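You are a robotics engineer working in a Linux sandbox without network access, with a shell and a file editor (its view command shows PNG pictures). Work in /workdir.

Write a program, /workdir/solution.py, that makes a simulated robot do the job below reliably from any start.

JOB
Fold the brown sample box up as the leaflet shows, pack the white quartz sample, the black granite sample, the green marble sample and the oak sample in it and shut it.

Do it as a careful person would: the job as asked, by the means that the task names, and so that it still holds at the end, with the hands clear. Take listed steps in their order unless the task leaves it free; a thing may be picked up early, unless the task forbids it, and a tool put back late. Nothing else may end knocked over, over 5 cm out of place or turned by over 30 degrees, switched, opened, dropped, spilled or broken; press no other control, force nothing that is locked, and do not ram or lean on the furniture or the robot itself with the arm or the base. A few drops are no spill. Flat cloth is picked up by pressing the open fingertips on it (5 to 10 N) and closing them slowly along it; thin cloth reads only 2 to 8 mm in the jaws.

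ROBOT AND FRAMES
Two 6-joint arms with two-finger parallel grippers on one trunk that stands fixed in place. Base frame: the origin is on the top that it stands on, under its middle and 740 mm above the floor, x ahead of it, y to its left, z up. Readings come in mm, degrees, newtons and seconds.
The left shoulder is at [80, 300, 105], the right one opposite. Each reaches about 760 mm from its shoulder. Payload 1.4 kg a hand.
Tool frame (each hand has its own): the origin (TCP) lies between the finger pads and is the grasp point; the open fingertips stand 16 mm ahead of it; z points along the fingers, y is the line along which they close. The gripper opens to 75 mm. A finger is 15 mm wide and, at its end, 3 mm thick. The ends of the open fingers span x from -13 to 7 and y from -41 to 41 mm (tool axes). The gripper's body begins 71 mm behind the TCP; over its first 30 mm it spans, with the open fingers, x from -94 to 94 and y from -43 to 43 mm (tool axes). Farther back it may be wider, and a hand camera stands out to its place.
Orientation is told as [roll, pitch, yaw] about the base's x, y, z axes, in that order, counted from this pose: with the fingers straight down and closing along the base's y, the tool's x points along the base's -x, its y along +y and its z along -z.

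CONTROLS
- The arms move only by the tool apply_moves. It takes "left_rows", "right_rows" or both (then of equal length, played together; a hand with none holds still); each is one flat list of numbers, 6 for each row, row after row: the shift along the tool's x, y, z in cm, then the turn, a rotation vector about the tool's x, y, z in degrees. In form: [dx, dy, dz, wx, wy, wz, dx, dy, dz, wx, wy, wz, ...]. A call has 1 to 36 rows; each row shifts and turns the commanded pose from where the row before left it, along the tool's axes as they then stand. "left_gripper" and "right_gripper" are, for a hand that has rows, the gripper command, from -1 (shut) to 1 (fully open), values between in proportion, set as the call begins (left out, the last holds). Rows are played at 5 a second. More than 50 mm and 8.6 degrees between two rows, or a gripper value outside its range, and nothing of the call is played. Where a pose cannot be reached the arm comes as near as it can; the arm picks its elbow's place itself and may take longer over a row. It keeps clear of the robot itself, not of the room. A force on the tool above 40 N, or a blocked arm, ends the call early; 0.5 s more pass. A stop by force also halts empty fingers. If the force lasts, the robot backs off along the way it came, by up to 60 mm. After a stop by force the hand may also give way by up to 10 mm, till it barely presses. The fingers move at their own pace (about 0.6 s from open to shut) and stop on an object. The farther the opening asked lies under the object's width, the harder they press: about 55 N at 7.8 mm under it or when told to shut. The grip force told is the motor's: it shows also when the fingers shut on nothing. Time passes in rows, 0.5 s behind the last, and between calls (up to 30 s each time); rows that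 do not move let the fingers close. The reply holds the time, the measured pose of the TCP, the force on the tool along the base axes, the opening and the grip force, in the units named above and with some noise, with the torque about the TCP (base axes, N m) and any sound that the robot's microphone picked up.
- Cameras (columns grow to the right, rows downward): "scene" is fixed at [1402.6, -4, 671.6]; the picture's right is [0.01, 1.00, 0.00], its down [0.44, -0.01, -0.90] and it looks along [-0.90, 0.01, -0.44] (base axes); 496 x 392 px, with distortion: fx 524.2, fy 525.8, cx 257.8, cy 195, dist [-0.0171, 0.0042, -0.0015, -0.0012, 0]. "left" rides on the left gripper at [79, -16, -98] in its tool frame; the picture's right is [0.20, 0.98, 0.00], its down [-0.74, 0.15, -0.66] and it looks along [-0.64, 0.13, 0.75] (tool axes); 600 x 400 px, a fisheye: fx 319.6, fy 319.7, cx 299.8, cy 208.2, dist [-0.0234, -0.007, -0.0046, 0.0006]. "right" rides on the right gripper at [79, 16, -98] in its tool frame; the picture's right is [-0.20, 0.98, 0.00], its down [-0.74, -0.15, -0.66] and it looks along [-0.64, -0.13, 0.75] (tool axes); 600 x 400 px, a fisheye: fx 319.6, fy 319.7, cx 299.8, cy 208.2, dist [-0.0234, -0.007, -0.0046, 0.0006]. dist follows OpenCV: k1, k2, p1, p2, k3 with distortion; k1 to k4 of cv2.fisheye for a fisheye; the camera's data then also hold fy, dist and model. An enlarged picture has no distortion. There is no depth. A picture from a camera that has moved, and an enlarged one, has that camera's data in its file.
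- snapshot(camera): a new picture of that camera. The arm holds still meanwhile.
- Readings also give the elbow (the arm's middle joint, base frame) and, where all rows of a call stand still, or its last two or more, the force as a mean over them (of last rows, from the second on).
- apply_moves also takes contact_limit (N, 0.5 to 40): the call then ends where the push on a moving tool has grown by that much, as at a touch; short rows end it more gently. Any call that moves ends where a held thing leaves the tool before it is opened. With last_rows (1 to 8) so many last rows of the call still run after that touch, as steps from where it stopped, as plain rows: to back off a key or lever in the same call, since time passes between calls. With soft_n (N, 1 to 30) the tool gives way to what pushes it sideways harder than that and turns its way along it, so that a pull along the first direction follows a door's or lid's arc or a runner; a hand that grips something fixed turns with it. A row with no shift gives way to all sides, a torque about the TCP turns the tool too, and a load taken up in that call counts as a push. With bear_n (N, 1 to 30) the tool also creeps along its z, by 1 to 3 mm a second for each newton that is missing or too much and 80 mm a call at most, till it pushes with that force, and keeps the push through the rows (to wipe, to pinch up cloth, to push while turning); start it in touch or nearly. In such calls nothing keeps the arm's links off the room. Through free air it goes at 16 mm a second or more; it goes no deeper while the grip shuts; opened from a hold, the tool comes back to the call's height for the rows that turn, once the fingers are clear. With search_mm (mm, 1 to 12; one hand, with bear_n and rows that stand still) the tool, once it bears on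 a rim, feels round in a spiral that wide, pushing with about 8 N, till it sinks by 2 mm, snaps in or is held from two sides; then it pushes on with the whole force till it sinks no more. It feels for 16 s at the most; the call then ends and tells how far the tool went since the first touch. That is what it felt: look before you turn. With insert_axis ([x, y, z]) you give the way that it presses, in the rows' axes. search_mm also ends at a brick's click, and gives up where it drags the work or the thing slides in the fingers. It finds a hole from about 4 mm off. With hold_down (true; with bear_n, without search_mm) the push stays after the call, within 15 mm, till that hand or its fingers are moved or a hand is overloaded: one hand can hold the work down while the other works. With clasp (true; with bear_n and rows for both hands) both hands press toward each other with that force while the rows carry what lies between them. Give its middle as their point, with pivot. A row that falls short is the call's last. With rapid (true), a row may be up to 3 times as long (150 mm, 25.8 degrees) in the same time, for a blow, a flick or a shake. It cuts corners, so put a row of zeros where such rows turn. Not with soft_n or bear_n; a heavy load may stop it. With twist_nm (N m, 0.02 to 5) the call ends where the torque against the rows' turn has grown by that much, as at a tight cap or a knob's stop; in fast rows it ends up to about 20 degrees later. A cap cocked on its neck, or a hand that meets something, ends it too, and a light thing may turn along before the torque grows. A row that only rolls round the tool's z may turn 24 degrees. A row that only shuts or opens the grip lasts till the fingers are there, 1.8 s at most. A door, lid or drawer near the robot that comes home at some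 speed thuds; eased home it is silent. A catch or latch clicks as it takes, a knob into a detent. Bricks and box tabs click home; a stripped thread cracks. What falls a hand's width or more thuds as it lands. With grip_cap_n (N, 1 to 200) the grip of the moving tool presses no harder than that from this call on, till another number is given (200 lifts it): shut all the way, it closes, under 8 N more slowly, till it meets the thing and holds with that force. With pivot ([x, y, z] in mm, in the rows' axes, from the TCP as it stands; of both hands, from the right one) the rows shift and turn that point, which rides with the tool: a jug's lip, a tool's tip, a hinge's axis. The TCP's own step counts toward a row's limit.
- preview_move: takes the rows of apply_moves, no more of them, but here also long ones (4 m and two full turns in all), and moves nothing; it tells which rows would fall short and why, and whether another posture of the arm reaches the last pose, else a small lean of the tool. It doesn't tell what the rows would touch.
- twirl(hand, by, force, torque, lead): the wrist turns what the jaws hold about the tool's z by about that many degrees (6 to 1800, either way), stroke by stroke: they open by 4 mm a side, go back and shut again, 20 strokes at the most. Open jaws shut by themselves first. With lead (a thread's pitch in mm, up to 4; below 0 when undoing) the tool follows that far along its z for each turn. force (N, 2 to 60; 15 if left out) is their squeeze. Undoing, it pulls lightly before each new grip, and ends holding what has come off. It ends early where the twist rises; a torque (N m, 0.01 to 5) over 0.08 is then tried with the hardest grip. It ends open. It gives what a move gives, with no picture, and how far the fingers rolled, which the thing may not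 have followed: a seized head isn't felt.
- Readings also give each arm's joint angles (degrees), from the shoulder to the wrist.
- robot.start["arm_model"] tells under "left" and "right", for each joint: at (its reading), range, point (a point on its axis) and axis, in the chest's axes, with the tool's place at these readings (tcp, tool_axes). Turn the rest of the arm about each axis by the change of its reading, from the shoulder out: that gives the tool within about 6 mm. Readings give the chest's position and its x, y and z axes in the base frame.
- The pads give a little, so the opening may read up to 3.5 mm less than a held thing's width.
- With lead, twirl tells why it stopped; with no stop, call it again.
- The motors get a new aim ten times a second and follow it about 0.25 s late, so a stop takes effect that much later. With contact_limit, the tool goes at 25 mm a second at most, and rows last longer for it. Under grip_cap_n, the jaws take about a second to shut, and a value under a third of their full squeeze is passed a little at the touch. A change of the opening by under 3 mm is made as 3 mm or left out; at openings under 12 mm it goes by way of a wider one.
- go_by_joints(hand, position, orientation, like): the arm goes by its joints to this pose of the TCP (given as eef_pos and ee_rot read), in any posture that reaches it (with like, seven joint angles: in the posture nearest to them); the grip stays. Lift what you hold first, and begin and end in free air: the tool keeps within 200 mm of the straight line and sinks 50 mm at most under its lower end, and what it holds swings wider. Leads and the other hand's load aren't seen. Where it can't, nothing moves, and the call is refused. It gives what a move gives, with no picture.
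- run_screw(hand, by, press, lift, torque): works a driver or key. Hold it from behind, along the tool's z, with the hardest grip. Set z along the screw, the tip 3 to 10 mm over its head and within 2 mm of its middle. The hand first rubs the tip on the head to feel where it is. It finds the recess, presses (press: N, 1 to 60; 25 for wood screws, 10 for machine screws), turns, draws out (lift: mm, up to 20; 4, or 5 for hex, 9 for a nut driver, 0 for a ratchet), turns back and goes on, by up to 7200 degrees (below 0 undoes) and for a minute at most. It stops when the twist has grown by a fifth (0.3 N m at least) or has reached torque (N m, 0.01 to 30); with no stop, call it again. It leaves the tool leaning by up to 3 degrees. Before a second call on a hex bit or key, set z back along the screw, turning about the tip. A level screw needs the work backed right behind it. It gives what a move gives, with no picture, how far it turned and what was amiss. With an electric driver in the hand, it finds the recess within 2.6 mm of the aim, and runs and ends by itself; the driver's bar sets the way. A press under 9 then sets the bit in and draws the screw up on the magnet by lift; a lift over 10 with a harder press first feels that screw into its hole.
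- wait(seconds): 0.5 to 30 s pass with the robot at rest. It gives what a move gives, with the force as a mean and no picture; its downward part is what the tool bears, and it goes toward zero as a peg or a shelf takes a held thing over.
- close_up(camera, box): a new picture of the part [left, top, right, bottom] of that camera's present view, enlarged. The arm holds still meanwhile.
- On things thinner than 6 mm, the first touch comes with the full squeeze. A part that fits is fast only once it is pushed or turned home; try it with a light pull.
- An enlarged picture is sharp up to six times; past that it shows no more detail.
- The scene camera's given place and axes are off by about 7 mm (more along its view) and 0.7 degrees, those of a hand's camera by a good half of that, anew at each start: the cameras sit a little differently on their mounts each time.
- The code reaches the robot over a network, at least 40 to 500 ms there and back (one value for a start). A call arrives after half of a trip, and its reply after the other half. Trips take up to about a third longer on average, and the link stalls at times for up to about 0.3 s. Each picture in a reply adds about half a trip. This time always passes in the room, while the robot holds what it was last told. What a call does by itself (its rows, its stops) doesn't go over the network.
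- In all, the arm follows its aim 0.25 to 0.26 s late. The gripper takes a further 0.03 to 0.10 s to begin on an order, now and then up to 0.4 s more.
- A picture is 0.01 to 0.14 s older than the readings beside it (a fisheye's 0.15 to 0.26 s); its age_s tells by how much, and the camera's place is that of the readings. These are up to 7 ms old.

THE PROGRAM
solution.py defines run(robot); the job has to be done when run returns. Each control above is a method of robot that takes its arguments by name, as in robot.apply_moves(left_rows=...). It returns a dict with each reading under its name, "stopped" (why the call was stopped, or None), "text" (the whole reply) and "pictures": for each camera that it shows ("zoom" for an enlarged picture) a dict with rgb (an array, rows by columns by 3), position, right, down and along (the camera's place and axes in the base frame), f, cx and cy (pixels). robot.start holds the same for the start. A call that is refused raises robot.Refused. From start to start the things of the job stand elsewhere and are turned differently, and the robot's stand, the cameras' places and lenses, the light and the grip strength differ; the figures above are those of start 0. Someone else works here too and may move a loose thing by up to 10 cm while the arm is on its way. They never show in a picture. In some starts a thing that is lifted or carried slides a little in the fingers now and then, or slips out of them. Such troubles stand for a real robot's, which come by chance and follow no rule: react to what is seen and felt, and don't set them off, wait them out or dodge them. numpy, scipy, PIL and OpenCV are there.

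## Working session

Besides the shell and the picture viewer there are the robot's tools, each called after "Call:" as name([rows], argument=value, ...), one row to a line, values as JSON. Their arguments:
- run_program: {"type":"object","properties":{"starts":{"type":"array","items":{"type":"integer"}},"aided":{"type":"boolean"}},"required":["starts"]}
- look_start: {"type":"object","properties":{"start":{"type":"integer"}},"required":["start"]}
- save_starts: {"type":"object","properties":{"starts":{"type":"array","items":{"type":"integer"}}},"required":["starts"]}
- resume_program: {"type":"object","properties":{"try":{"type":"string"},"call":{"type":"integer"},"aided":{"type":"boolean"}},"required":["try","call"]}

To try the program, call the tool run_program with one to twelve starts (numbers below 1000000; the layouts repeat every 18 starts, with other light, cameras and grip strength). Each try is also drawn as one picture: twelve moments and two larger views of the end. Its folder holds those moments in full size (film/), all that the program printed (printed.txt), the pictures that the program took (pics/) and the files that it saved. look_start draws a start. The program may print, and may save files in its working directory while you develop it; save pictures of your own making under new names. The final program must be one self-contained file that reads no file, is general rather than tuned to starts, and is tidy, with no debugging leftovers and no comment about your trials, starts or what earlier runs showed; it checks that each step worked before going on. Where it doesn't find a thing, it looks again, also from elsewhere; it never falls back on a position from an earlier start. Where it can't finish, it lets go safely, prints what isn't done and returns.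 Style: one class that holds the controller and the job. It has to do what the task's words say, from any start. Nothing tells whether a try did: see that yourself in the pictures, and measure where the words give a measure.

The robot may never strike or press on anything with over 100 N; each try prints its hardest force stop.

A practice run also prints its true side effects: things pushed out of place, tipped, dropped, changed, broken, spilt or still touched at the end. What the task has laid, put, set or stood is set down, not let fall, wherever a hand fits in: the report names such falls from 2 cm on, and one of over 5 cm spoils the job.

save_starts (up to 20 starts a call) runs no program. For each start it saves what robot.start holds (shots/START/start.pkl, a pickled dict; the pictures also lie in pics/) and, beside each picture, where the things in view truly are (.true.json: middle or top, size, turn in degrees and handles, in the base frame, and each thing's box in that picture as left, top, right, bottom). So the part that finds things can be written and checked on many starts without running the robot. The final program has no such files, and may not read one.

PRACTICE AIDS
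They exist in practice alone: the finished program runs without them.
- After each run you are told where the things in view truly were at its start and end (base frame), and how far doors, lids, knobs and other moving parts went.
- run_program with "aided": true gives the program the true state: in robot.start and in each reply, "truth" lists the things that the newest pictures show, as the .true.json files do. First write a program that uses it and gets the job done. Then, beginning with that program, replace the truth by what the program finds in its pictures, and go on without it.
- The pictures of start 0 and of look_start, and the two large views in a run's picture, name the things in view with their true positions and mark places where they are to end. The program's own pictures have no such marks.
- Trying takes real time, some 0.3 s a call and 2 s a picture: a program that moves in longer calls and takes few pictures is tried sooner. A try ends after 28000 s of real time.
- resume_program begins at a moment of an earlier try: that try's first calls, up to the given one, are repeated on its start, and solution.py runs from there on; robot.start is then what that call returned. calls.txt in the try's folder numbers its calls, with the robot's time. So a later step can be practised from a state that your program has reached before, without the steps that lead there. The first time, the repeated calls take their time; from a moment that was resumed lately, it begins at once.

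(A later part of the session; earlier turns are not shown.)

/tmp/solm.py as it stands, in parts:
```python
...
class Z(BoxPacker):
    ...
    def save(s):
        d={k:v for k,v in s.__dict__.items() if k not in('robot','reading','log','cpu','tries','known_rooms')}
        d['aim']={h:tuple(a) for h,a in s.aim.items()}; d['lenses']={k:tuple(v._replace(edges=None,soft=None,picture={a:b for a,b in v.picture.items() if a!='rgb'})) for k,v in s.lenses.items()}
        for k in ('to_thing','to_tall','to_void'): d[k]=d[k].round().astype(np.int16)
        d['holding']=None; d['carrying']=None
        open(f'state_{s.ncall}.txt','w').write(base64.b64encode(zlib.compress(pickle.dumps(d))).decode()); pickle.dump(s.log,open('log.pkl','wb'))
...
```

View /tmp/v1.png

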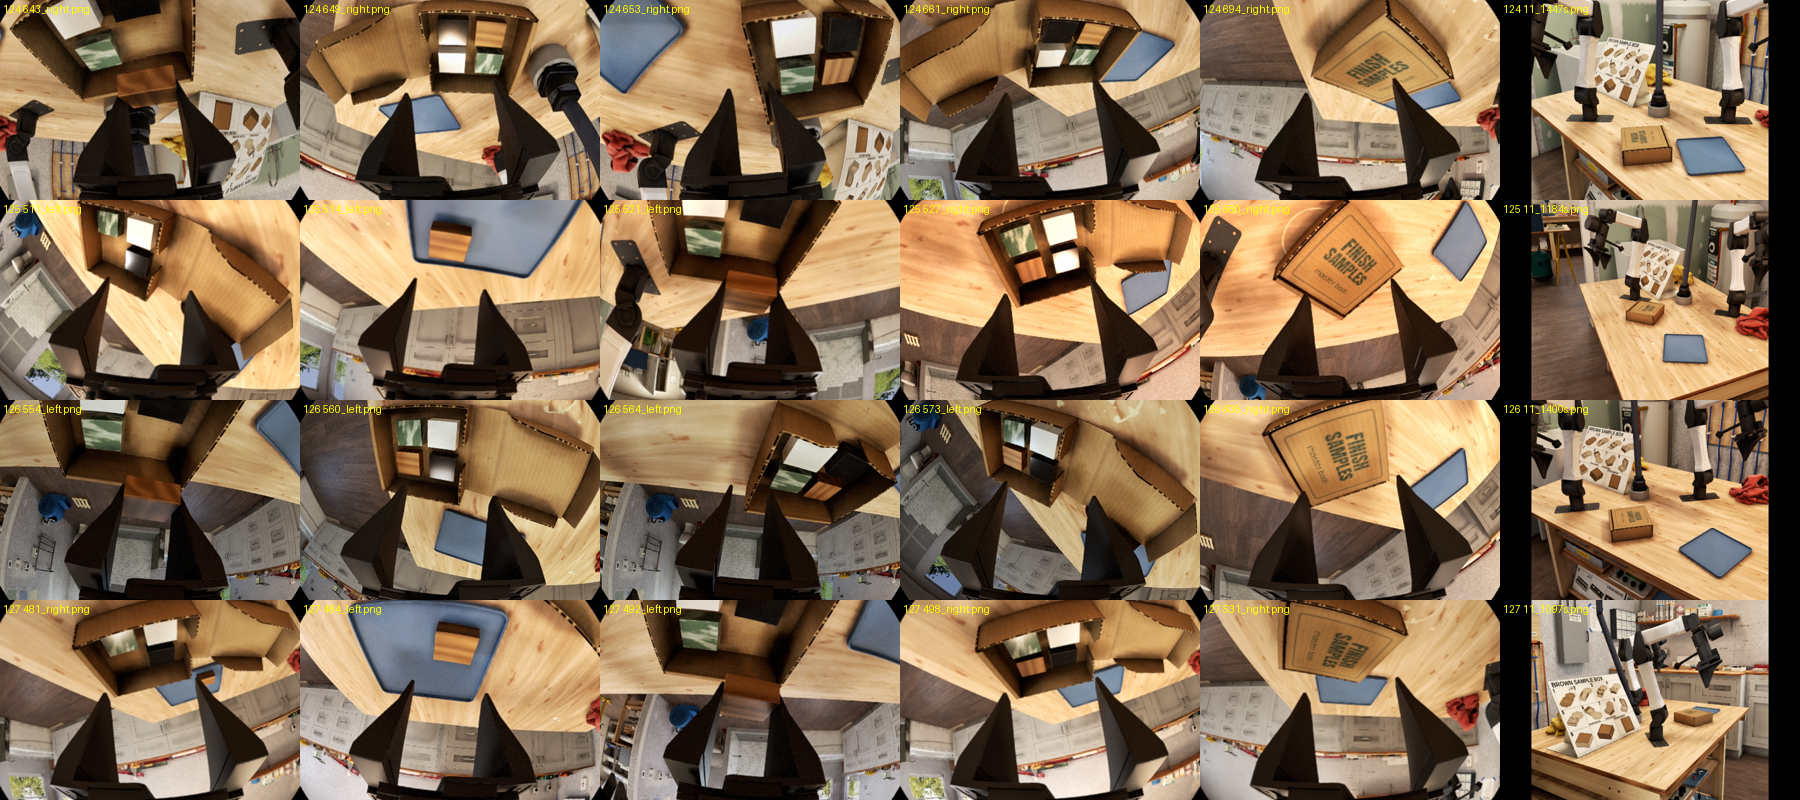

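View /tmp/v2.png

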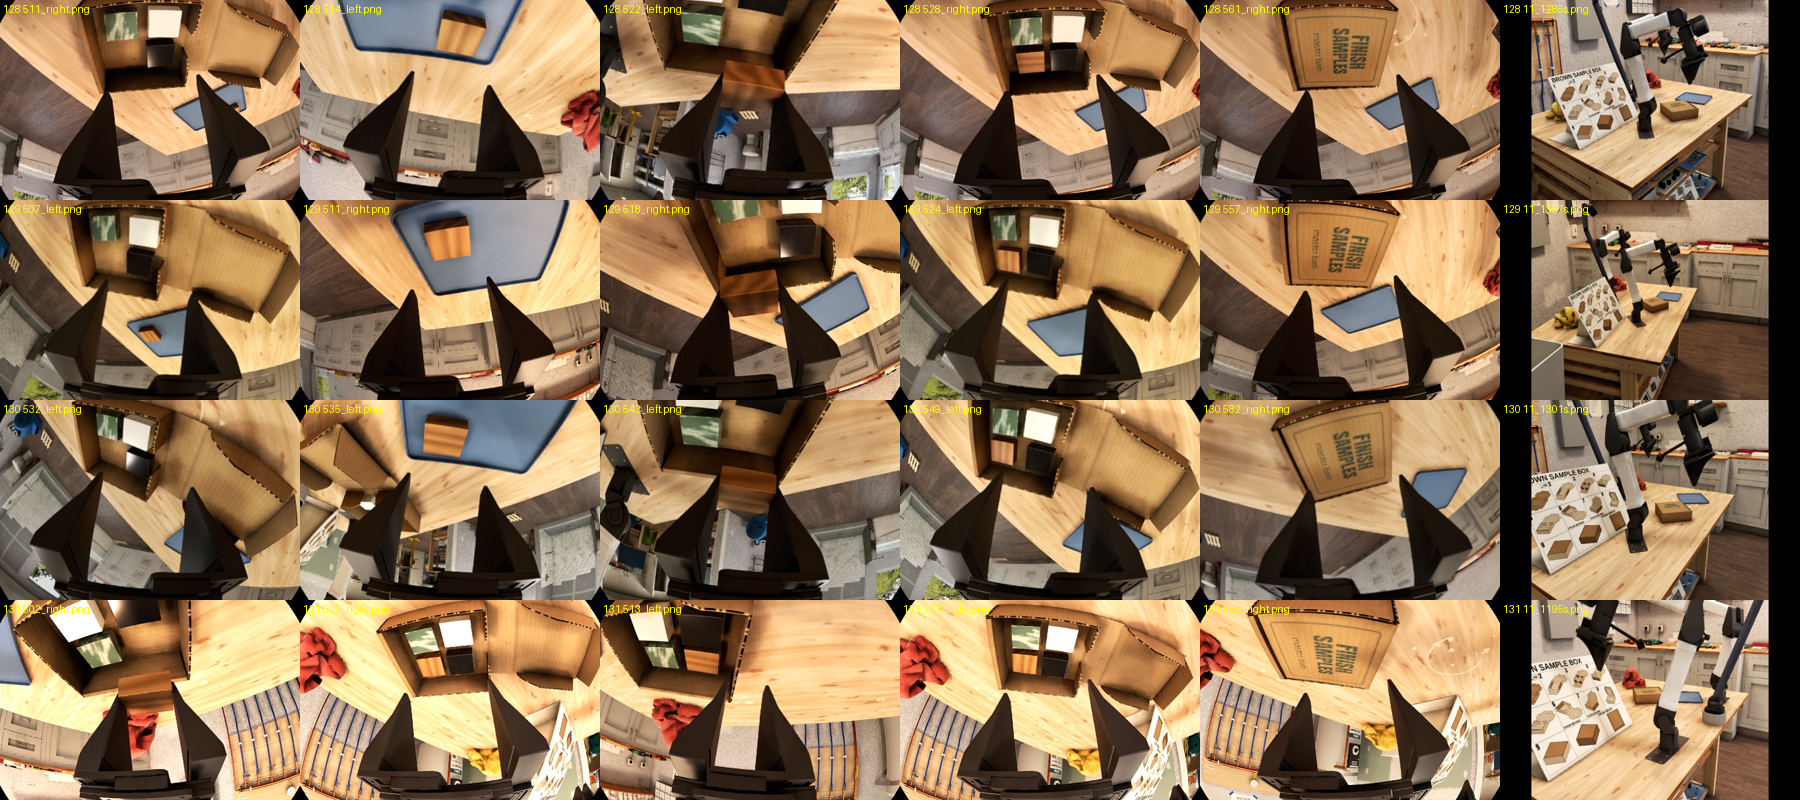

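Call:
run_program(starts=[132,133,134,135,136,137,139,141], aided=false)

```text
start 132: the program ran to its end; ended at 1361 s after 521 calls; force stops 0; side effects: none; picture: runs/113_start132/film.png
truly, at the start (base frame, mm): brown sample box middle [239.0, -90.0, 2.0], turned 73.0 degrees; white quartz sample middle [400.0, 159.0, 14.0], turned -176.0 degrees; brown sample box inside top [237.0, -89.0, 3.0], turned 73.0 degrees; black granite sample middle [308.0, 244.0, 14.0], turned -176.0 degrees; green marble sample middle [321.0, 148.0, 14.0], turned -168.0 degrees; oak sample middle [388.0, 254.0, 14.0], turned -175.0 degrees; blue sample tray middle [354.0, 201.0, 6.0], turned -172.0 degrees; brown sample box left front ear middle [307.0, -216.0, 2.0], turned to -0.0 degrees (shut 90.0, open 0.0); brown sample box inner wall middle [387.0, -135.0, 2.0], turned to -0.0 degrees (shut 90.0, open 0.0); brown sample box wall top middle [361.0, -127.0, 2.0], turned to -0.0 degrees (shut 90.0, open 0.0); brown sample box front wall middle [335.0, -119.0, 2.0], turned to -0.0 degrees (shut 90.0, open 0.0); brown sample box left side middle [209.0, -186.0, 2.0], turned to -0.0 degrees (shut 90.0, open 0.0); brown sample box right front ear middle [366.0, -24.0, 2.0], turned to -0.0 degrees (shut 90.0, open 0.0); brown sample box right side middle [268.0, 6.0, 2.0], turned to -0.0 degrees (shut 90.0, open 0.0); brown sample box left back ear middle [114.0, -157.0, 2.0], turned to 0.0 degrees (shut 90.0, open 0.0); brown sample box right back ear middle [172.0, 35.0, 2.0], turned to 0.0 degrees (shut 90.0, open 0.0)
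truly, at the end (base frame, mm): brown sample box middle [173.0, 34.0, 2.0], turned -148.0 degrees; red t-shirt middle [78.0, 531.0, 34.0], its own corners (two of the hem, then the upper outer ends) [[115.0, 537.0, 1.0], [67.0, 503.0, 1.0], [34.0, 442.0, 1.0], [83.0, 598.0, 1.0]], the middle of its top edge [51.0, 509.0, 60.0], 17% lying open; blue sample tray middle [354.0, 201.0, 6.0], turned -172.0 degrees; brown sample box wall top middle [134.0, 96.0, 50.0], turned to 82.3 degrees (shut 90.0, open 0.0); brown sample box left side middle [238.0, 75.0, 26.0], turned to 89.3 degrees (shut 90.0, open 0.0); brown sample box front wall middle [132.0, 99.0, 26.0], turned to 89.4 degrees (shut 90.0, open 0.0); brown sample box inner wall middle [136.0, 93.0, 27.0], turned to 96.8 degrees (shut 90.0, open 0.0); brown sample box left lid wing middle [234.0, 68.0, 31.0], turned to 98.5 degrees (shut 90.0, open 0.0); brown sample box lid flap middle [138.0, 89.0, 28.0], turned to 86.5 degrees (shut 90.0, open 0.0); brown sample box right back ear middle [171.0, -54.0, 26.0], turned to 89.6 degrees (shut 90.0, open 0.0); brown sample box back wall middle [215.0, -31.0, 26.0], turned to 87.5 degrees (shut 90.0, open 0.0); brown sample box lid middle [177.0, 28.0, 49.0], turned to 93.2 degrees (shut 90.0, open 0.0); brown sample box left back ear middle [255.0, -1.0, 26.0], turned to 89.4 degrees (shut 90.0, open 0.0)
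truly, parts that move: brown sample box left front ear turns from 90 (shut) to 0 (open) degrees: -0 at the start, -3.3 to 158.9 on the way, 89.6 at the end; brown sample box inner wall turns from 90 (shut) to 0 (open) degrees: -0 at the start, -6.7 to 107.6 on the way, 96.8 at the end; brown sample box wall top turns from 90 (shut) to 0 (open) degrees: -0 at the start, -0 to 133.7 on the way, 82.3 at the end; brown sample box front wall turns from 90 (shut) to 0 (open) degrees: -0 at the start, -0 to 90.6 on the way, 89.4 at the end; brown sample box left side turns from 90 (shut) to 0 (open) degrees: -0 at the start, -0 to 136.1 on the way, 89.3 at the end; brown sample box right front ear turns from 90 (shut) to 0 (open) degrees: -0 at the start, -1.7 to 163.5 on the way, 89.6 at the end; brown sample box right side turns from 90 (shut) to 0 (open) degrees: -0 at the start, -0 to 135.2 on the way, 89.3 at the end; brown sample box left back ear turns from 90 (shut) to 0 (open) degrees: 0 at the start, -3.3 to 172.1 on the way, 89.4 at the end
Trying to pack the oak sample: the oak sample is not where it was.

start 133: the program ran to its end; ended at 1390 s after 542 calls; force stops 0; side effects: none; picture: runs/113_start133/film.png
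truly, at the start (base frame, mm): brown sample box middle [158.0, -195.0, 2.0], turned 139.0 degrees; white quartz sample middle [395.0, 144.0, 14.0], turned 144.0 degrees; brown sample box inside top [157.0, -197.0, 3.0], turned 139.0 degrees; black granite sample middle [379.0, 268.0, 14.0], turned 144.0 degrees; green marble sample middle [328.0, 187.0, 14.0], turned 152.0 degrees; oak sample middle [446.0, 226.0, 14.0], turned 145.0 degrees; blue sample tray middle [387.0, 206.0, 6.0], turned 148.0 degrees; brown sample box left front ear middle [301.0, -184.0, 2.0], turned to -0.0 degrees (shut 90.0, open 0.0); brown sample box left side middle [233.0, -262.0, 2.0], turned to -0.0 degrees (shut 90.0, open 0.0); brown sample box left back ear middle [167.0, -337.0, 2.0], turned to 0.0 degrees (shut 90.0, open 0.0); brown sample box front wall middle [224.0, -120.0, 2.0], turned to -0.0 degrees (shut 90.0, open 0.0); brown sample box wall top middle [242.0, -99.0, 2.0], turned to -0.0 degrees (shut 90.0, open 0.0); brown sample box inner wall middle [260.0, -79.0, 2.0], turned to 0.0 degrees (shut 90.0, open 0.0); brown sample box back wall middle [91.0, -271.0, 2.0], turned to -0.0 degrees (shut 90.0, open 0.0); brown sample box left lid wing middle [95.0, -405.0, 2.0], turned to 0.0 degrees (shut 90.0, open 0.0); brown sample box right front ear middle [149.0, -52.0, 2.0], turned to -0.0 degrees (shut 90.0, open 0.0)
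truly, at the end (base frame, mm): brown sample box middle [244.0, -129.0, 2.0], turned 8.0 degrees; green marble sample middle [222.0, -163.0, 13.0], turned 9.0 degrees; brown sample box wall top middle [255.0, -201.0, 50.0], turned to 84.3 degrees (shut 90.0, open 0.0); brown sample box front wall middle [255.0, -205.0, 26.0], turned to 89.4 degrees (shut 90.0, open 0.0); brown sample box left front ear middle [208.0, -208.0, 26.0], turned to 89.6 degrees (shut 90.0, open 0.0); brown sample box inner wall middle [254.0, -198.0, 27.0], turned to 94.8 degrees (shut 90.0, open 0.0); brown sample box lid flap middle [254.0, -193.0, 25.0], turned to 85.1 degrees (shut 90.0, open 0.0); red t-shirt middle [78.0, 531.0, 34.0], its own corners (two of the hem, then the upper outer ends) [[115.0, 537.0, 1.0], [67.0, 503.0, 1.0], [34.0, 442.0, 1.0], [83.0, 598.0, 1.0]], the middle of its top edge [51.0, 509.0, 60.0], 17% lying open; blue sample tray middle [390.0, 214.0, 6.0], turned 151.0 degrees; brown sample box lid middle [243.0, -122.0, 47.0], turned to 94.6 degrees (shut 90.0, open 0.0); brown sample box left side middle [168.0, -140.0, 26.0], turned to 89.7 degrees (shut 90.0, open 0.0); brown sample box left lid wing middle [175.0, -134.0, 29.0], turned to 97.5 degrees (shut 90.0, open 0.0); brown sample box right side middle [320.0, -117.0, 26.0], turned to 90.5 degrees (shut 90.0, open 0.0); brown sample box right lid wing middle [313.0, -114.0, 28.0], turned to 95.6 degrees (shut 90.0, open 0.0); brown sample box left back ear middle [184.0, -63.0, 26.0], turned to 89.4 degrees (shut 90.0, open 0.0); brown sample box back wall middle [233.0, -52.0, 26.0], turned to 87.5 degrees (shut 90.0, open 0.0)
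truly, parts that move: brown sample box left front ear turns from 90 (shut) to 0 (open) degrees: -0 at the start, -4.6 to 160.9 on the way, 89.6 at the end; brown sample box left side turns from 90 (shut) to 0 (open) degrees: -0 at the start, -0 to 136.7 on the way, 89.7 at the end; brown sample box left back ear turns from 90 (shut) to 0 (open) degrees: 0 at the start, -4.6 to 172 on the way, 89.4 at the end; brown sample box front wall turns from 90 (shut) to 0 (open) degrees: -0 at the start, -0 to 91.5 on the way, 89.4 at the end; brown sample box wall top turns from 90 (shut) to 0 (open) degrees: -0 at the start, -0 to 120.6 on the way, 84.3 at the end; brown sample box inner wall turns from 90 (shut) to 0 (open) degrees: 0 at the start, -6.9 to 110.7 on the way, 94.8 at the end; brown sample box back wall turns from 90 (shut) to 0 (open) degrees: -0 at the start, -0.6 to 87.9 on the way, 87.5 at the end; brown sample box left lid wing turns from 90 (shut) to 0 (open) degrees: 0 at the start, 0 to 172 on the way, 97.5 at the end
Trying to fold the back wall up: a move fell short.
Trying to bend the right wing: the box has been moved.

start 134: the program ran to its end; ended at 1155 s after 509 calls; force stops 0; side effects: none; picture: runs/113_start134/film.png
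truly, at the start (base frame, mm): brown sample box middle [280.0, -238.0, 2.0], turned 28.0 degrees; white quartz sample middle [465.0, 1.0, 14.0], turned 139.0 degrees; brown sample box inside top [279.0, -236.0, 3.0], turned 28.0 degrees; black granite sample middle [460.0, 126.0, 14.0], turned 139.0 degrees; green marble sample middle [402.0, 50.0, 14.0], turned 147.0 degrees; oak sample middle [524.0, 77.0, 14.0], turned 140.0 degrees; brown sample box right front ear middle [416.0, -282.0, 2.0], turned to -0.0 degrees (shut 90.0, open 0.0); brown sample box front wall middle [326.0, -327.0, 2.0], turned to -0.0 degrees (shut 90.0, open 0.0); brown sample box wall top middle [339.0, -351.0, 2.0], turned to -0.0 degrees (shut 90.0, open 0.0); brown sample box inner wall middle [352.0, -375.0, 2.0], turned to 0.0 degrees (shut 90.0, open 0.0); brown sample box right side middle [369.0, -191.0, 2.0], turned to -0.0 degrees (shut 90.0, open 0.0); brown sample box left front ear middle [238.0, -375.0, 2.0], turned to -0.0 degrees (shut 90.0, open 0.0); brown sample box left side middle [191.0, -284.0, 2.0], turned to -0.0 degrees (shut 90.0, open 0.0); brown sample box right back ear middle [323.0, -103.0, 2.0], turned to 0.0 degrees (shut 90.0, open 0.0); brown sample box back wall middle [233.0, -148.0, 2.0], turned to -0.0 degrees (shut 90.0, open 0.0); red t-shirt middle [184.0, 425.0, 34.0], its own corners (two of the hem, then the upper outer ends) [[221.0, 431.0, 1.0], [173.0, 397.0, 1.0], [140.0, 336.0, 1.0], [189.0, 491.0, 1.0]], the middle of its top edge [157.0, 403.0, 60.0], 17% lying open
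truly, at the end (base frame, mm): brown sample box middle [236.0, -16.0, 2.0], turned -171.0 degrees; red t-shirt middle [184.0, 425.0, 34.0], its own corners (two of the hem, then the upper outer ends) [[221.0, 431.0, 1.0], [173.0, 397.0, 1.0], [140.0, 336.0, 1.0], [189.0, 491.0, 1.0]], the middle of its top edge [157.0, 403.0, 60.0], 17% lying open; brown sample box back wall middle [249.0, -93.0, 26.0], turned to 87.5 degrees (shut 90.0, open 0.0); brown sample box left back ear middle [297.0, -80.0, 26.0], turned to 89.6 degrees (shut 90.0, open 0.0); brown sample box wall top middle [224.0, 57.0, 50.0], turned to 84.1 degrees (shut 90.0, open 0.0); brown sample box front wall middle [224.0, 60.0, 26.0], turned to 89.4 degrees (shut 90.0, open 0.0); brown sample box inner wall middle [225.0, 53.0, 27.0], turned to 95.0 degrees (shut 90.0, open 0.0); brown sample box lid flap middle [225.0, 48.0, 28.0], turned to 86.4 degrees (shut 90.0, open 0.0); brown sample box right front ear middle [177.0, 49.0, 26.0], turned to 89.6 degrees (shut 90.0, open 0.0); brown sample box lid middle [237.0, -23.0, 49.0], turned to 93.3 degrees (shut 90.0, open 0.0); brown sample box right lid wing middle [168.0, -31.0, 30.0], turned to 96.4 degrees (shut 90.0, open 0.0); brown sample box right side middle [160.0, -28.0, 26.0], turned to 89.3 degrees (shut 90.0, open 0.0); brown sample box left lid wing middle [306.0, -9.0, 30.0], turned to 96.3 degrees (shut 90.0, open 0.0)
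truly, parts that move: brown sample box right front ear turns from 90 (shut) to 0 (open) degrees: -0 at the start, -6.8 to 159.5 on the way, 89.6 at the end; brown sample box front wall turns from 90 (shut) to 0 (open) degrees: -0 at the start, -0.1 to 90.5 on the way, 89.4 at the end; brown sample box wall top turns from 90 (shut) to 0 (open) degrees: -0 at the start, -0 to 117.8 on the way, 84.1 at the end; brown sample box inner wall turns from 90 (shut) to 0 (open) degrees: 0 at the start, -8 to 102.4 on the way, 95 at the end; brown sample box right side turns from 90 (shut) to 0 (open) degrees: -0 at the start, -0 to 137.8 on the way, 89.3 at the end; brown sample box left front ear turns from 90 (shut) to 0 (open) degrees: -0 at the start, -4.3 to 159.1 on the way, 89.6 at the end; brown sample box left side turns from 90 (shut) to 0 (open) degrees: -0 at the start, -0 to 136.6 on the way, 89 at the end; brown sample box right back ear turns from 90 (shut) to 0 (open) degrees: 0 at the start, -6.8 to 172.1 on the way, 89.6 at the end
Trying to pack the oak sample: the right hand does not reach the oak sample.

start 135: the program ran to its end; ended at 1215 s after 531 calls; force stops 0; side effects: none; picture: runs/113_start135/film.png
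truly, at the start (base frame, mm): brown sample box middle [307.0, -93.0, 2.0], turned 17.0 degrees; white quartz sample middle [560.0, 67.0, 14.0], turned -148.0 degrees; brown sample box inside top [307.0, -91.0, 3.0], turned 17.0 degrees; black granite sample middle [439.0, 97.0, 14.0], turned -148.0 degrees; green marble sample middle [495.0, 20.0, 14.0], turned -140.0 degrees; oak sample middle [503.0, 144.0, 14.0], turned -147.0 degrees; brown sample box inner wall middle [353.0, -241.0, 2.0], turned to 0.0 degrees (shut 90.0, open 0.0); brown sample box wall top middle [345.0, -216.0, 2.0], turned to -0.0 degrees (shut 90.0, open 0.0); brown sample box front wall middle [337.0, -189.0, 2.0], turned to -0.0 degrees (shut 90.0, open 0.0); brown sample box right front ear middle [434.0, -161.0, 2.0], turned to -0.0 degrees (shut 90.0, open 0.0); brown sample box left front ear middle [242.0, -221.0, 2.0], turned to -0.0 degrees (shut 90.0, open 0.0); brown sample box right lid wing middle [335.0, 124.0, 2.0], turned to 0.0 degrees (shut 90.0, open 0.0); brown sample box lid flap middle [223.0, 181.0, 2.0], turned to 0.0 degrees (shut 90.0, open 0.0); red t-shirt middle [184.0, 425.0, 34.0], its own corners (two of the hem, then the upper outer ends) [[221.0, 431.0, 1.0], [173.0, 397.0, 1.0], [140.0, 336.0, 1.0], [189.0, 491.0, 1.0]], the middle of its top edge [157.0, 403.0, 60.0], 17% lying open; brown sample box right side middle [404.0, -63.0, 2.0], turned to -0.0 degrees (shut 90.0, open 0.0); blue sample tray middle [499.0, 82.0, 6.0], turned -144.0 degrees
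truly, at the end (base frame, mm): brown sample box middle [229.0, -134.0, 2.0], turned -7.0 degrees; green marble sample middle [197.0, -168.0, 13.0], turned 170.0 degrees; red t-shirt middle [184.0, 425.0, 34.0], its own corners (two of the hem, then the upper outer ends) [[221.0, 431.0, 1.0], [173.0, 397.0, 1.0], [140.0, 336.0, 1.0], [189.0, 491.0, 1.0]], the middle of its top edge [157.0, 403.0, 60.0], 17% lying open; brown sample box wall top middle [220.0, -207.0, 50.0], turned to 83.3 degrees (shut 90.0, open 0.0); brown sample box front wall middle [219.0, -211.0, 26.0], turned to 89.4 degrees (shut 90.0, open 0.0); brown sample box inner wall middle [220.0, -204.0, 27.0], turned to 95.8 degrees (shut 90.0, open 0.0); brown sample box lid flap middle [221.0, -199.0, 29.0], turned to 86.6 degrees (shut 90.0, open 0.0); brown sample box left front ear middle [173.0, -202.0, 26.0], turned to 89.6 degrees (shut 90.0, open 0.0); brown sample box lid middle [229.0, -127.0, 49.0], turned to 93.1 degrees (shut 90.0, open 0.0); brown sample box right lid wing middle [299.0, -139.0, 31.0], turned to 96.4 degrees (shut 90.0, open 0.0); brown sample box right side middle [305.0, -144.0, 26.0], turned to 89.3 degrees (shut 90.0, open 0.0); brown sample box left lid wing middle [160.0, -122.0, 31.0], turned to 96.4 degrees (shut 90.0, open 0.0); brown sample box left side middle [152.0, -125.0, 26.0], turned to 89.3 degrees (shut 90.0, open 0.0); brown sample box back wall middle [238.0, -57.0, 26.0], turned to 87.4 degrees (shut 90.0, open 0.0); brown sample box left back ear middle [188.0, -56.0, 26.0], turned to 89.5 degrees (shut 90.0, open 0.0)
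truly, parts that move: brown sample box inner wall turns from 90 (shut) to 0 (open) degrees: 0 at the start, -8 to 105.7 on the way, 95.8 at the end; brown sample box wall top turns from 90 (shut) to 0 (open) degrees: -0 at the start, -0.2 to 124.3 on the way, 83.3 at the end; brown sample box front wall turns from 90 (shut) to 0 (open) degrees: -0 at the start, -0 to 91.1 on the way, 89.4 at the end; brown sample box right front ear turns from 90 (shut) to 0 (open) degrees: -0 at the start, -3.6 to 160 on the way, 89.6 at the end; brown sample box left front ear turns from 90 (shut) to 0 (open) degrees: -0 at the start, -4.6 to 160.4 on the way, 89.6 at the end; brown sample box right lid wing turns from 90 (shut) to 0 (open) degrees: 0 at the start, 0 to 172 on the way, 96.4 at the end; brown sample box lid flap turns from 90 (shut) to 0 (open) degrees: 0 at the start, -14.5 to 112.1 on the way, 86.6 at the end; brown sample box right side turns from 90 (shut) to 0 (open) degrees: -0 at the start, -0 to 136.3 on the way, 89.3 at the end
Trying to pack the oak sample: the oak sample is not in the hand.
Trying to pack the oak sample: the oak sample is not where it was.

start 136: the program ran to its end; ended at 1393 s after 510 calls; force stops 0; side effects: none; picture: runs/113_start136/film.png
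truly, at the start (base frame, mm): brown sample box middle [245.0, -124.0, 2.0], turned 178.0 degrees; white quartz sample middle [502.0, 89.0, 14.0], turned 172.0 degrees; brown sample box inside top [245.0, -126.0, 3.0], turned 178.0 degrees; black granite sample middle [429.0, 191.0, 14.0], turned 172.0 degrees; green marble sample middle [422.0, 95.0, 14.0], turned 180.0 degrees; oak sample middle [509.0, 185.0, 14.0], turned 173.0 degrees; brown sample box left lid wing middle [327.0, -327.0, 2.0], turned to 0.0 degrees (shut 90.0, open 0.0); brown sample box left back ear middle [341.0, -228.0, 2.0], turned to 0.0 degrees (shut 90.0, open 0.0); brown sample box lid middle [237.0, -320.0, 2.0], turned to 0.0 degrees (shut 90.0, open 0.0); blue sample tray middle [465.0, 140.0, 6.0], turned 176.0 degrees; brown sample box back wall middle [241.0, -225.0, 2.0], turned to -0.0 degrees (shut 90.0, open 0.0); brown sample box left side middle [345.0, -128.0, 2.0], turned to -0.0 degrees (shut 90.0, open 0.0); brown sample box lid flap middle [233.0, -411.0, 2.0], turned to 0.0 degrees (shut 90.0, open 0.0); red t-shirt middle [184.0, 425.0, 34.0], its own corners (two of the hem, then the upper outer ends) [[221.0, 431.0, 1.0], [173.0, 397.0, 1.0], [140.0, 336.0, 1.0], [189.0, 491.0, 1.0]], the middle of its top edge [157.0, 403.0, 60.0], 17% lying open; brown sample box right lid wing middle [146.0, -320.0, 2.0], turned to 0.0 degrees (shut 90.0, open 0.0); brown sample box right back ear middle [140.0, -220.0, 2.0], turned to 0.0 degrees (shut 90.0, open 0.0)
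truly, at the end (base frame, mm): brown sample box middle [382.0, -109.0, 2.0], turned 154.0 degrees; white quartz sample middle [391.0, -151.0, 13.0], turned 63.0 degrees; brown sample box inside top [381.0, -110.0, 3.0], turned 154.0 degrees; black granite sample middle [341.0, -120.0, 13.0], turned -28.0 degrees; green marble sample middle [421.0, -99.0, 13.0], turned -117.0 degrees; oak sample middle [364.0, -75.0, 13.0], turned 63.0 degrees; red t-shirt middle [184.0, 425.0, 34.0], its own corners (two of the hem, then the upper outer ends) [[221.0, 431.0, 1.0], [173.0, 397.0, 1.0], [140.0, 336.0, 1.0], [189.0, 491.0, 1.0]], the middle of its top edge [157.0, 403.0, 60.0], 17% lying open; brown sample box back wall middle [348.0, -179.0, 26.0], turned to 87.4 degrees (shut 90.0, open 0.0); brown sample box left back ear middle [394.0, -197.0, 26.0], turned to 89.5 degrees (shut 90.0, open 0.0); brown sample box right back ear middle [305.0, -153.0, 26.0], turned to 89.5 degrees (shut 90.0, open 0.0); brown sample box lid middle [379.0, -115.0, 50.0], turned to 92.1 degrees (shut 90.0, open 0.0); brown sample box left lid wing middle [442.0, -143.0, 32.0], turned to 97.7 degrees (shut 90.0, open 0.0); brown sample box left side middle [451.0, -143.0, 26.0], turned to 89.1 degrees (shut 90.0, open 0.0); brown sample box right lid wing middle [317.0, -82.0, 32.0], turned to 96.2 degrees (shut 90.0, open 0.0); brown sample box right side middle [313.0, -75.0, 26.0], turned to 89.1 degrees (shut 90.0, open 0.0); blue sample tray middle [468.0, 142.0, 6.0], turned 176.0 degrees
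truly, parts that move: brown sample box left lid wing turns from 90 (shut) to 0 (open) degrees: 0 at the start, 0 to 172 on the way, 97.7 at the end; brown sample box left back ear turns from 90 (shut) to 0 (open) degrees: 0 at the start, -2.8 to 172.1 on the way, 89.5 at the end; brown sample box lid turns from 90 (shut) to 0 (open) degrees: 0 at the start, -0.9 to 92.1 on the way, 92.1 at the end; brown sample box back wall turns from 90 (shut) to 0 (open) degrees: -0 at the start, -0.6 to 90.6 on the way, 87.4 at the end; brown sample box left side turns from 90 (shut) to 0 (open) degrees: -0 at the start, -0 to 135.9 on the way, 89.1 at the end; brown sample box lid flap turns from 90 (shut) to 0 (open) degrees: 0 at the start, -13.4 to 110.9 on the way, 87.4 at the end; brown sample box right lid wing turns from 90 (shut) to 0 (open) degrees: 0 at the start, -0.4 to 169.8 on the way, 96.2 at the end; brown sample box right back ear turns from 90 (shut) to 0 (open) degrees: 0 at the start, -5.4 to 172.1 on the way, 89.5 at the end
Trying to pack the oak sample: the oak sample is not in the hand.
Trying to pack the oak sample: the oak sample is not where it was.

start 137: the program ran to its end; ended at 1313 s after 532 calls; force stops 0; side effects: none; picture: runs/113_start137/film.png
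truly, at the start (base frame, mm): brown sample box middle [172.0, -108.0, 2.0], turned 32.0 degrees; white quartz sample middle [316.0, 215.0, 14.0], turned 17.0 degrees; brown sample box inside top [171.0, -106.0, 3.0], turned 32.0 degrees; black granite sample middle [425.0, 155.0, 14.0], turned 17.0 degrees; green marble sample middle [390.0, 244.0, 14.0], turned 25.0 degrees; oak sample middle [350.0, 126.0, 14.0], turned 18.0 degrees; blue sample tray middle [370.0, 185.0, 6.0], turned 21.0 degrees; brown sample box inner wall middle [255.0, -239.0, 2.0], turned to 0.0 degrees (shut 90.0, open 0.0); brown sample box wall top middle [241.0, -216.0, 2.0], turned to -0.0 degrees (shut 90.0, open 0.0); brown sample box right front ear middle [312.0, -140.0, 2.0], turned to -0.0 degrees (shut 90.0, open 0.0); brown sample box front wall middle [226.0, -193.0, 2.0], turned to -0.0 degrees (shut 90.0, open 0.0); brown sample box left front ear middle [142.0, -248.0, 2.0], turned to -0.0 degrees (shut 90.0, open 0.0); brown sample box right side middle [257.0, -54.0, 2.0], turned to -0.0 degrees (shut 90.0, open 0.0); brown sample box right lid wing middle [141.0, 109.0, 2.0], turned to 0.0 degrees (shut 90.0, open 0.0); brown sample box right back ear middle [203.0, 31.0, 2.0], turned to 0.0 degrees (shut 90.0, open 0.0); red t-shirt middle [149.0, 531.0, 34.0], its own corners (two of the hem, then the upper outer ends) [[186.0, 537.0, 1.0], [137.0, 503.0, 1.0], [105.0, 442.0, 1.0], [154.0, 598.0, 1.0]], the middle of its top edge [121.0, 509.0, 60.0], 17% lying open
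truly, at the end (base frame, mm): brown sample box middle [299.0, -47.0, 2.0], turned -179.0 degrees; white quartz sample middle [325.0, -80.0, 13.0], turned -90.0 degrees; brown sample box inside top [299.0, -48.0, 3.0], turned -179.0 degrees; black granite sample middle [267.0, -79.0, 13.0], turned -90.0 degrees; green marble sample middle [328.0, -25.0, 13.0], turned -90.0 degrees; oak sample middle [269.0, -23.0, 13.0], turned -89.0 degrees; red t-shirt middle [149.0, 531.0, 34.0], its own corners (two of the hem, then the upper outer ends) [[186.0, 537.0, 1.0], [137.0, 503.0, 1.0], [105.0, 442.0, 1.0], [154.0, 598.0, 1.0]], the middle of its top edge [121.0, 509.0, 60.0], 17% lying open; blue sample tray middle [370.0, 185.0, 6.0], turned 21.0 degrees; brown sample box back wall middle [300.0, -124.0, 26.0], turned to 87.5 degrees (shut 90.0, open 0.0); brown sample box lid middle [299.0, -54.0, 48.0], turned to 93.7 degrees (shut 90.0, open 0.0); brown sample box right lid wing middle [229.0, -52.0, 30.0], turned to 94.7 degrees (shut 90.0, open 0.0); brown sample box right side middle [222.0, -47.0, 26.0], turned to 89.4 degrees (shut 90.0, open 0.0); brown sample box wall top middle [298.0, 27.0, 50.0], turned to 84.2 degrees (shut 90.0, open 0.0); brown sample box left lid wing middle [369.0, -51.0, 30.0], turned to 96.7 degrees (shut 90.0, open 0.0); brown sample box front wall middle [298.0, 30.0, 26.0], turned to 89.4 degrees (shut 90.0, open 0.0); brown sample box left side middle [376.0, -46.0, 26.0], turned to 90.1 degrees (shut 90.0, open 0.0)
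truly, parts that move: brown sample box inner wall turns from 90 (shut) to 0 (open) degrees: 0 at the start, -7.1 to 107.7 on the way, 94.9 at the end; brown sample box wall top turns from 90 (shut) to 0 (open) degrees: -0 at the start, -0 to 122.8 on the way, 84.2 at the end; brown sample box right front ear turns from 90 (shut) to 0 (open) degrees: -0 at the start, -5.5 to 159 on the way, 89.6 at the end; brown sample box front wall turns from 90 (shut) to 0 (open) degrees: -0 at the start, -0 to 90.9 on the way, 89.4 at the end; brown sample box left front ear turns from 90 (shut) to 0 (open) degrees: -0 at the start, -6.1 to 157.2 on the way, 89.6 at the end; brown sample box right side turns from 90 (shut) to 0 (open) degrees: -0 at the start, -0 to 137.2 on the way, 89.4 at the end; brown sample box right lid wing turns from 90 (shut) to 0 (open) degrees: 0 at the start, -0.3 to 169.1 on the way, 94.7 at the end; brown sample box right back ear turns from 90 (shut) to 0 (open) degrees: 0 at the start, -5.5 to 172.1 on the way, 89.6 at the end
Trying to fold the right front ear in: there is no free way for the hands.
Trying to pack the black granite sample: stopped in row 5 (left hand): the held thing left the tool; the commanded pose is now the measured one.

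start 139: the program ran to its end; ended at 1407 s after 590 calls; force stops 0; side effects: none; picture: runs/113_start139/film.png
truly, at the start (base frame, mm): brown sample box middle [174.0, -13.0, 2.0], turned -3.0 degrees; white quartz sample middle [231.0, -370.0, 14.0], turned 7.0 degrees; brown sample box inside top [174.0, -12.0, 3.0], turned -3.0 degrees; black granite sample middle [327.0, -448.0, 14.0], turned 7.0 degrees; green marble sample middle [309.0, -354.0, 14.0], turned 15.0 degrees; oak sample middle [249.0, -464.0, 14.0], turned 8.0 degrees; box leaflet middle [427.0, 208.0, 133.0], turned -96.0 degrees; brown sample box right lid wing middle [274.0, 182.0, 2.0], turned to 0.0 degrees (shut 90.0, open 0.0); brown sample box lid flap middle [187.0, 274.0, 2.0], turned to 0.0 degrees (shut 90.0, open 0.0); brown sample box lid middle [183.0, 183.0, 2.0], turned to 0.0 degrees (shut 90.0, open 0.0); brown sample box right back ear middle [279.0, 82.0, 2.0], turned to 0.0 degrees (shut 90.0, open 0.0); blue sample tray middle [279.0, -409.0, 6.0], turned 11.0 degrees; brown sample box left lid wing middle [93.0, 190.0, 2.0], turned to 0.0 degrees (shut 90.0, open 0.0); brown sample box back wall middle [179.0, 87.0, 2.0], turned to -0.0 degrees (shut 90.0, open 0.0); brown sample box right side middle [275.0, -18.0, 2.0], turned to -0.0 degrees (shut 90.0, open 0.0); yellow t-shirt middle [660.0, 251.0, 34.0], its own corners (two of the hem, then the upper outer ends) [[682.0, 281.0, 1.0], [671.0, 223.0, 1.0], [692.0, 157.0, 1.0], [616.0, 301.0, 1.0]], the middle of its top edge [656.0, 216.0, 60.0], 17% lying open
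truly, at the end (base frame, mm): brown sample box middle [248.0, -98.0, 2.0], turned 28.0 degrees; green marble sample middle [234.0, -137.0, 13.0], turned 118.0 degrees; blue sample tray middle [279.0, -409.0, 6.0], turned 11.0 degrees; box leaflet middle [427.0, 208.0, 133.0], turned -96.0 degrees; brown sample box wall top middle [282.0, -163.0, 50.0], turned to 84.5 degrees (shut 90.0, open 0.0); brown sample box left front ear middle [240.0, -185.0, 26.0], turned to 89.6 degrees (shut 90.0, open 0.0); brown sample box front wall middle [284.0, -166.0, 26.0], turned to 89.4 degrees (shut 90.0, open 0.0); brown sample box lid flap middle [279.0, -156.0, 31.0], turned to 87.4 degrees (shut 90.0, open 0.0); brown sample box inner wall middle [281.0, -159.0, 26.0], turned to 94.6 degrees (shut 90.0, open 0.0); brown sample box left side middle [180.0, -135.0, 26.0], turned to 89.1 degrees (shut 90.0, open 0.0); brown sample box left lid wing middle [184.0, -128.0, 32.0], turned to 96.5 degrees (shut 90.0, open 0.0); brown sample box lid middle [244.0, -92.0, 50.0], turned to 92.1 degrees (shut 90.0, open 0.0); brown sample box right side middle [315.0, -62.0, 26.0], turned to 89.1 degrees (shut 90.0, open 0.0); brown sample box left back ear middle [169.0, -57.0, 26.0], turned to 89.5 degrees (shut 90.0, open 0.0); brown sample box back wall middle [211.0, -30.0, 26.0], turned to 87.4 degrees (shut 90.0, open 0.0)
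truly, parts that move: brown sample box right lid wing turns from 90 (shut) to 0 (open) degrees: 0 at the start, 0 to 167.7 on the way, 93.4 at the end; brown sample box lid flap turns from 90 (shut) to 0 (open) degrees: 0 at the start, -14.5 to 111.1 on the way, 87.4 at the end; brown sample box lid turns from 90 (shut) to 0 (open) degrees: 0 at the start, -3 to 92.1 on the way, 92.1 at the end; brown sample box right back ear turns from 90 (shut) to 0 (open) degrees: 0 at the start, -4.4 to 172 on the way, 91 at the end; brown sample box left lid wing turns from 90 (shut) to 0 (open) degrees: 0 at the start, -0.6 to 172 on the way, 96.5 at the end; brown sample box back wall turns from 90 (shut) to 0 (open) degrees: -0 at the start, -1.1 to 88 on the way, 87.4 at the end; brown sample box right side turns from 90 (shut) to 0 (open) degrees: -0 at the start, -0 to 136.6 on the way, 89.1 at the end; brown sample box inner wall turns from 90 (shut) to 0 (open) degrees: 0 at the start, -7 to 108.5 on the way, 94.6 at the end

start 141: the program ran to its end; ended at 980 s after 395 calls; force stops 0; side effects: none; picture: runs/113_start141/film.png
truly, at the start (base frame, mm): brown sample box middle [192.0, -73.0, 2.0], turned 35.0 degrees; white quartz sample middle [429.0, 108.0, 14.0], turned -151.0 degrees; brown sample box inside top [191.0, -71.0, 3.0], turned 35.0 degrees; black granite sample middle [310.0, 146.0, 14.0], turned -151.0 degrees; green marble sample middle [361.0, 65.0, 14.0], turned -143.0 degrees; oak sample middle [377.0, 189.0, 14.0], turned -150.0 degrees; brown sample box inner wall middle [281.0, -200.0, 2.0], turned to 0.0 degrees (shut 90.0, open 0.0); blue sample tray middle [369.0, 127.0, 6.0], turned -147.0 degrees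; brown sample box wall top middle [265.0, -178.0, 2.0], turned to -0.0 degrees (shut 90.0, open 0.0); brown sample box front wall middle [249.0, -155.0, 2.0], turned to -0.0 degrees (shut 90.0, open 0.0); brown sample box right front ear middle [333.0, -99.0, 2.0], turned to -0.0 degrees (shut 90.0, open 0.0); brown sample box left front ear middle [168.0, -214.0, 2.0], turned to -0.0 degrees (shut 90.0, open 0.0); brown sample box right lid wing middle [152.0, 143.0, 2.0], turned to 0.0 degrees (shut 90.0, open 0.0); brown sample box right back ear middle [217.0, 67.0, 2.0], turned to 0.0 degrees (shut 90.0, open 0.0); brown sample box right side middle [274.0, -15.0, 2.0], turned to -0.0 degrees (shut 90.0, open 0.0); red t-shirt middle [149.0, 531.0, 34.0], its own corners (two of the hem, then the upper outer ends) [[186.0, 537.0, 1.0], [137.0, 503.0, 1.0], [105.0, 442.0, 1.0], [154.0, 598.0, 1.0]], the middle of its top edge [121.0, 509.0, 60.0], 17% lying open
truly, at the end (base frame, mm): brown sample box middle [245.0, -180.0, 2.0], turned -19.0 degrees; brown sample box inside top [245.0, -179.0, 3.0], turned -19.0 degrees; black granite sample middle [310.0, 146.0, 14.0], turned -151.0 degrees; oak sample middle [377.0, 189.0, 14.0], turned -150.0 degrees; brown sample box wall top middle [221.0, -250.0, 50.0], turned to 84.8 degrees (shut 90.0, open 0.0); brown sample box front wall middle [220.0, -253.0, 26.0], turned to 89.4 degrees (shut 90.0, open 0.0); brown sample box inner wall middle [222.0, -246.0, 26.0], turned to 94.3 degrees (shut 90.0, open 0.0); red t-shirt middle [149.0, 531.0, 34.0], its own corners (two of the hem, then the upper outer ends) [[186.0, 537.0, 1.0], [137.0, 503.0, 1.0], [105.0, 442.0, 1.0], [154.0, 598.0, 1.0]], the middle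 of its top edge [121.0, 509.0, 60.0], 17% lying open; brown sample box right side middle [317.0, -205.0, 26.0], turned to 89.0 degrees (shut 90.0, open 0.0); brown sample box left side middle [172.0, -156.0, 26.0], turned to 89.5 degrees (shut 90.0, open 0.0); brown sample box right back ear middle [315.0, -128.0, 26.0], turned to 91.0 degrees (shut 90.0, open 0.0); brown sample box lid flap middle [324.0, 53.0, 126.0], turned to -0.8 degrees (shut 90.0, open 0.0); brown sample box left back ear middle [221.0, -95.0, 26.0], turned to 91.0 degrees (shut 90.0, open 0.0); blue sample tray middle [369.0, 127.0, 6.0], turned -147.0 degrees; brown sample box back wall middle [275.0, -90.0, 16.0], turned to 38.2 degrees (shut 90.0, open 0.0); brown sample box right lid wing middle [371.0, -49.0, 89.0], turned to 72.5 degrees (shut 90.0, open 0.0)
truly, parts that move: brown sample box inner wall turns from 90 (shut) to 0 (open) degrees: 0 at the start, -7.1 to 108.3 on the way, 94.3 at the end; brown sample box wall top turns from 90 (shut) to 0 (open) degrees: -0 at the start, -0 to 121.4 on the way, 84.8 at the end; brown sample box front wall turns from 90 (shut) to 0 (open) degrees: -0 at the start, -0 to 91.1 on the way, 89.4 at the end; brown sample box right front ear turns from 90 (shut) to 0 (open) degrees: -0 at the start, -3.3 to 160.1 on the way, 89.6 at the end; brown sample box left front ear turns from 90 (shut) to 0 (open) degrees: -0 at the start, -3 to 160.7 on the way, 89.6 at the end; brown sample box right lid wing turns from 90 (shut) to 0 (open) degrees: 0 at the start, 0 to 127.9 on the way, 72.5 at the end; brown sample box right back ear turns from 90 (shut) to 0 (open) degrees: 0 at the start, -3.3 to 172.1 on the way, 91 at the end; brown sample box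 right side turns from 90 (shut) to 0 (open) degrees: -0 at the start, -0 to 136.1 on the way, 89 at the end
Trying to bend the left wing: no hand reaches the green marble sample.
Trying to bend the left wing: no hand reaches the green marble sample.
Trying to bend the left wing: no hand reaches the green marble sample.
Trying to bend the left wing: no hand reaches the green marble sample.
Trying to bend the left wing: no hand reaches the green marble sample.
Not done: could not bend the left wing or go on from there, since it has not worked in several tries.
```

```bash
cd /workdir; cat > dev/sheet.py <<'E'
import sys,glob,os,re
from PIL import Image,ImageDraw
run,a,b=sys.argv[1],int(sys.argv[2]),int(sys.argv[3])
W,H,N=(int(sys.argv[4]) if len(sys.argv)>4 else 360),0,5
H=W*2//3; N=1800//W
ps=sorted(p for p in glob.glob(f'/workdir/runs/{run}/pics/*.png') if re.search('_(left|right).png',p))[a:b or None]
sheet=Image.new('RGB',(W*N,H*((len(ps)+N-1)//N)))
for i,p in enumerate(ps):
    im=Image.open(p).convert('RGB').resize((W,H)); ImageDraw.Draw(im).text((3,3),run[-3:]+' '+os.path.basename(p),fill=(255,255,0))
    sheet.paste(im,(i%N*W,i//N*H))
sheet.save(sys.argv[5] if len(sys.argv)>5 else '/tmp/v.png')
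E
python3 dev/sheet.py 113_start135 -21 -6 360 /tmp/v1.png; python3 dev/sheet.py 113_start136 -23 -8 360 /tmp/v2.png
```

```text
(no output)
```

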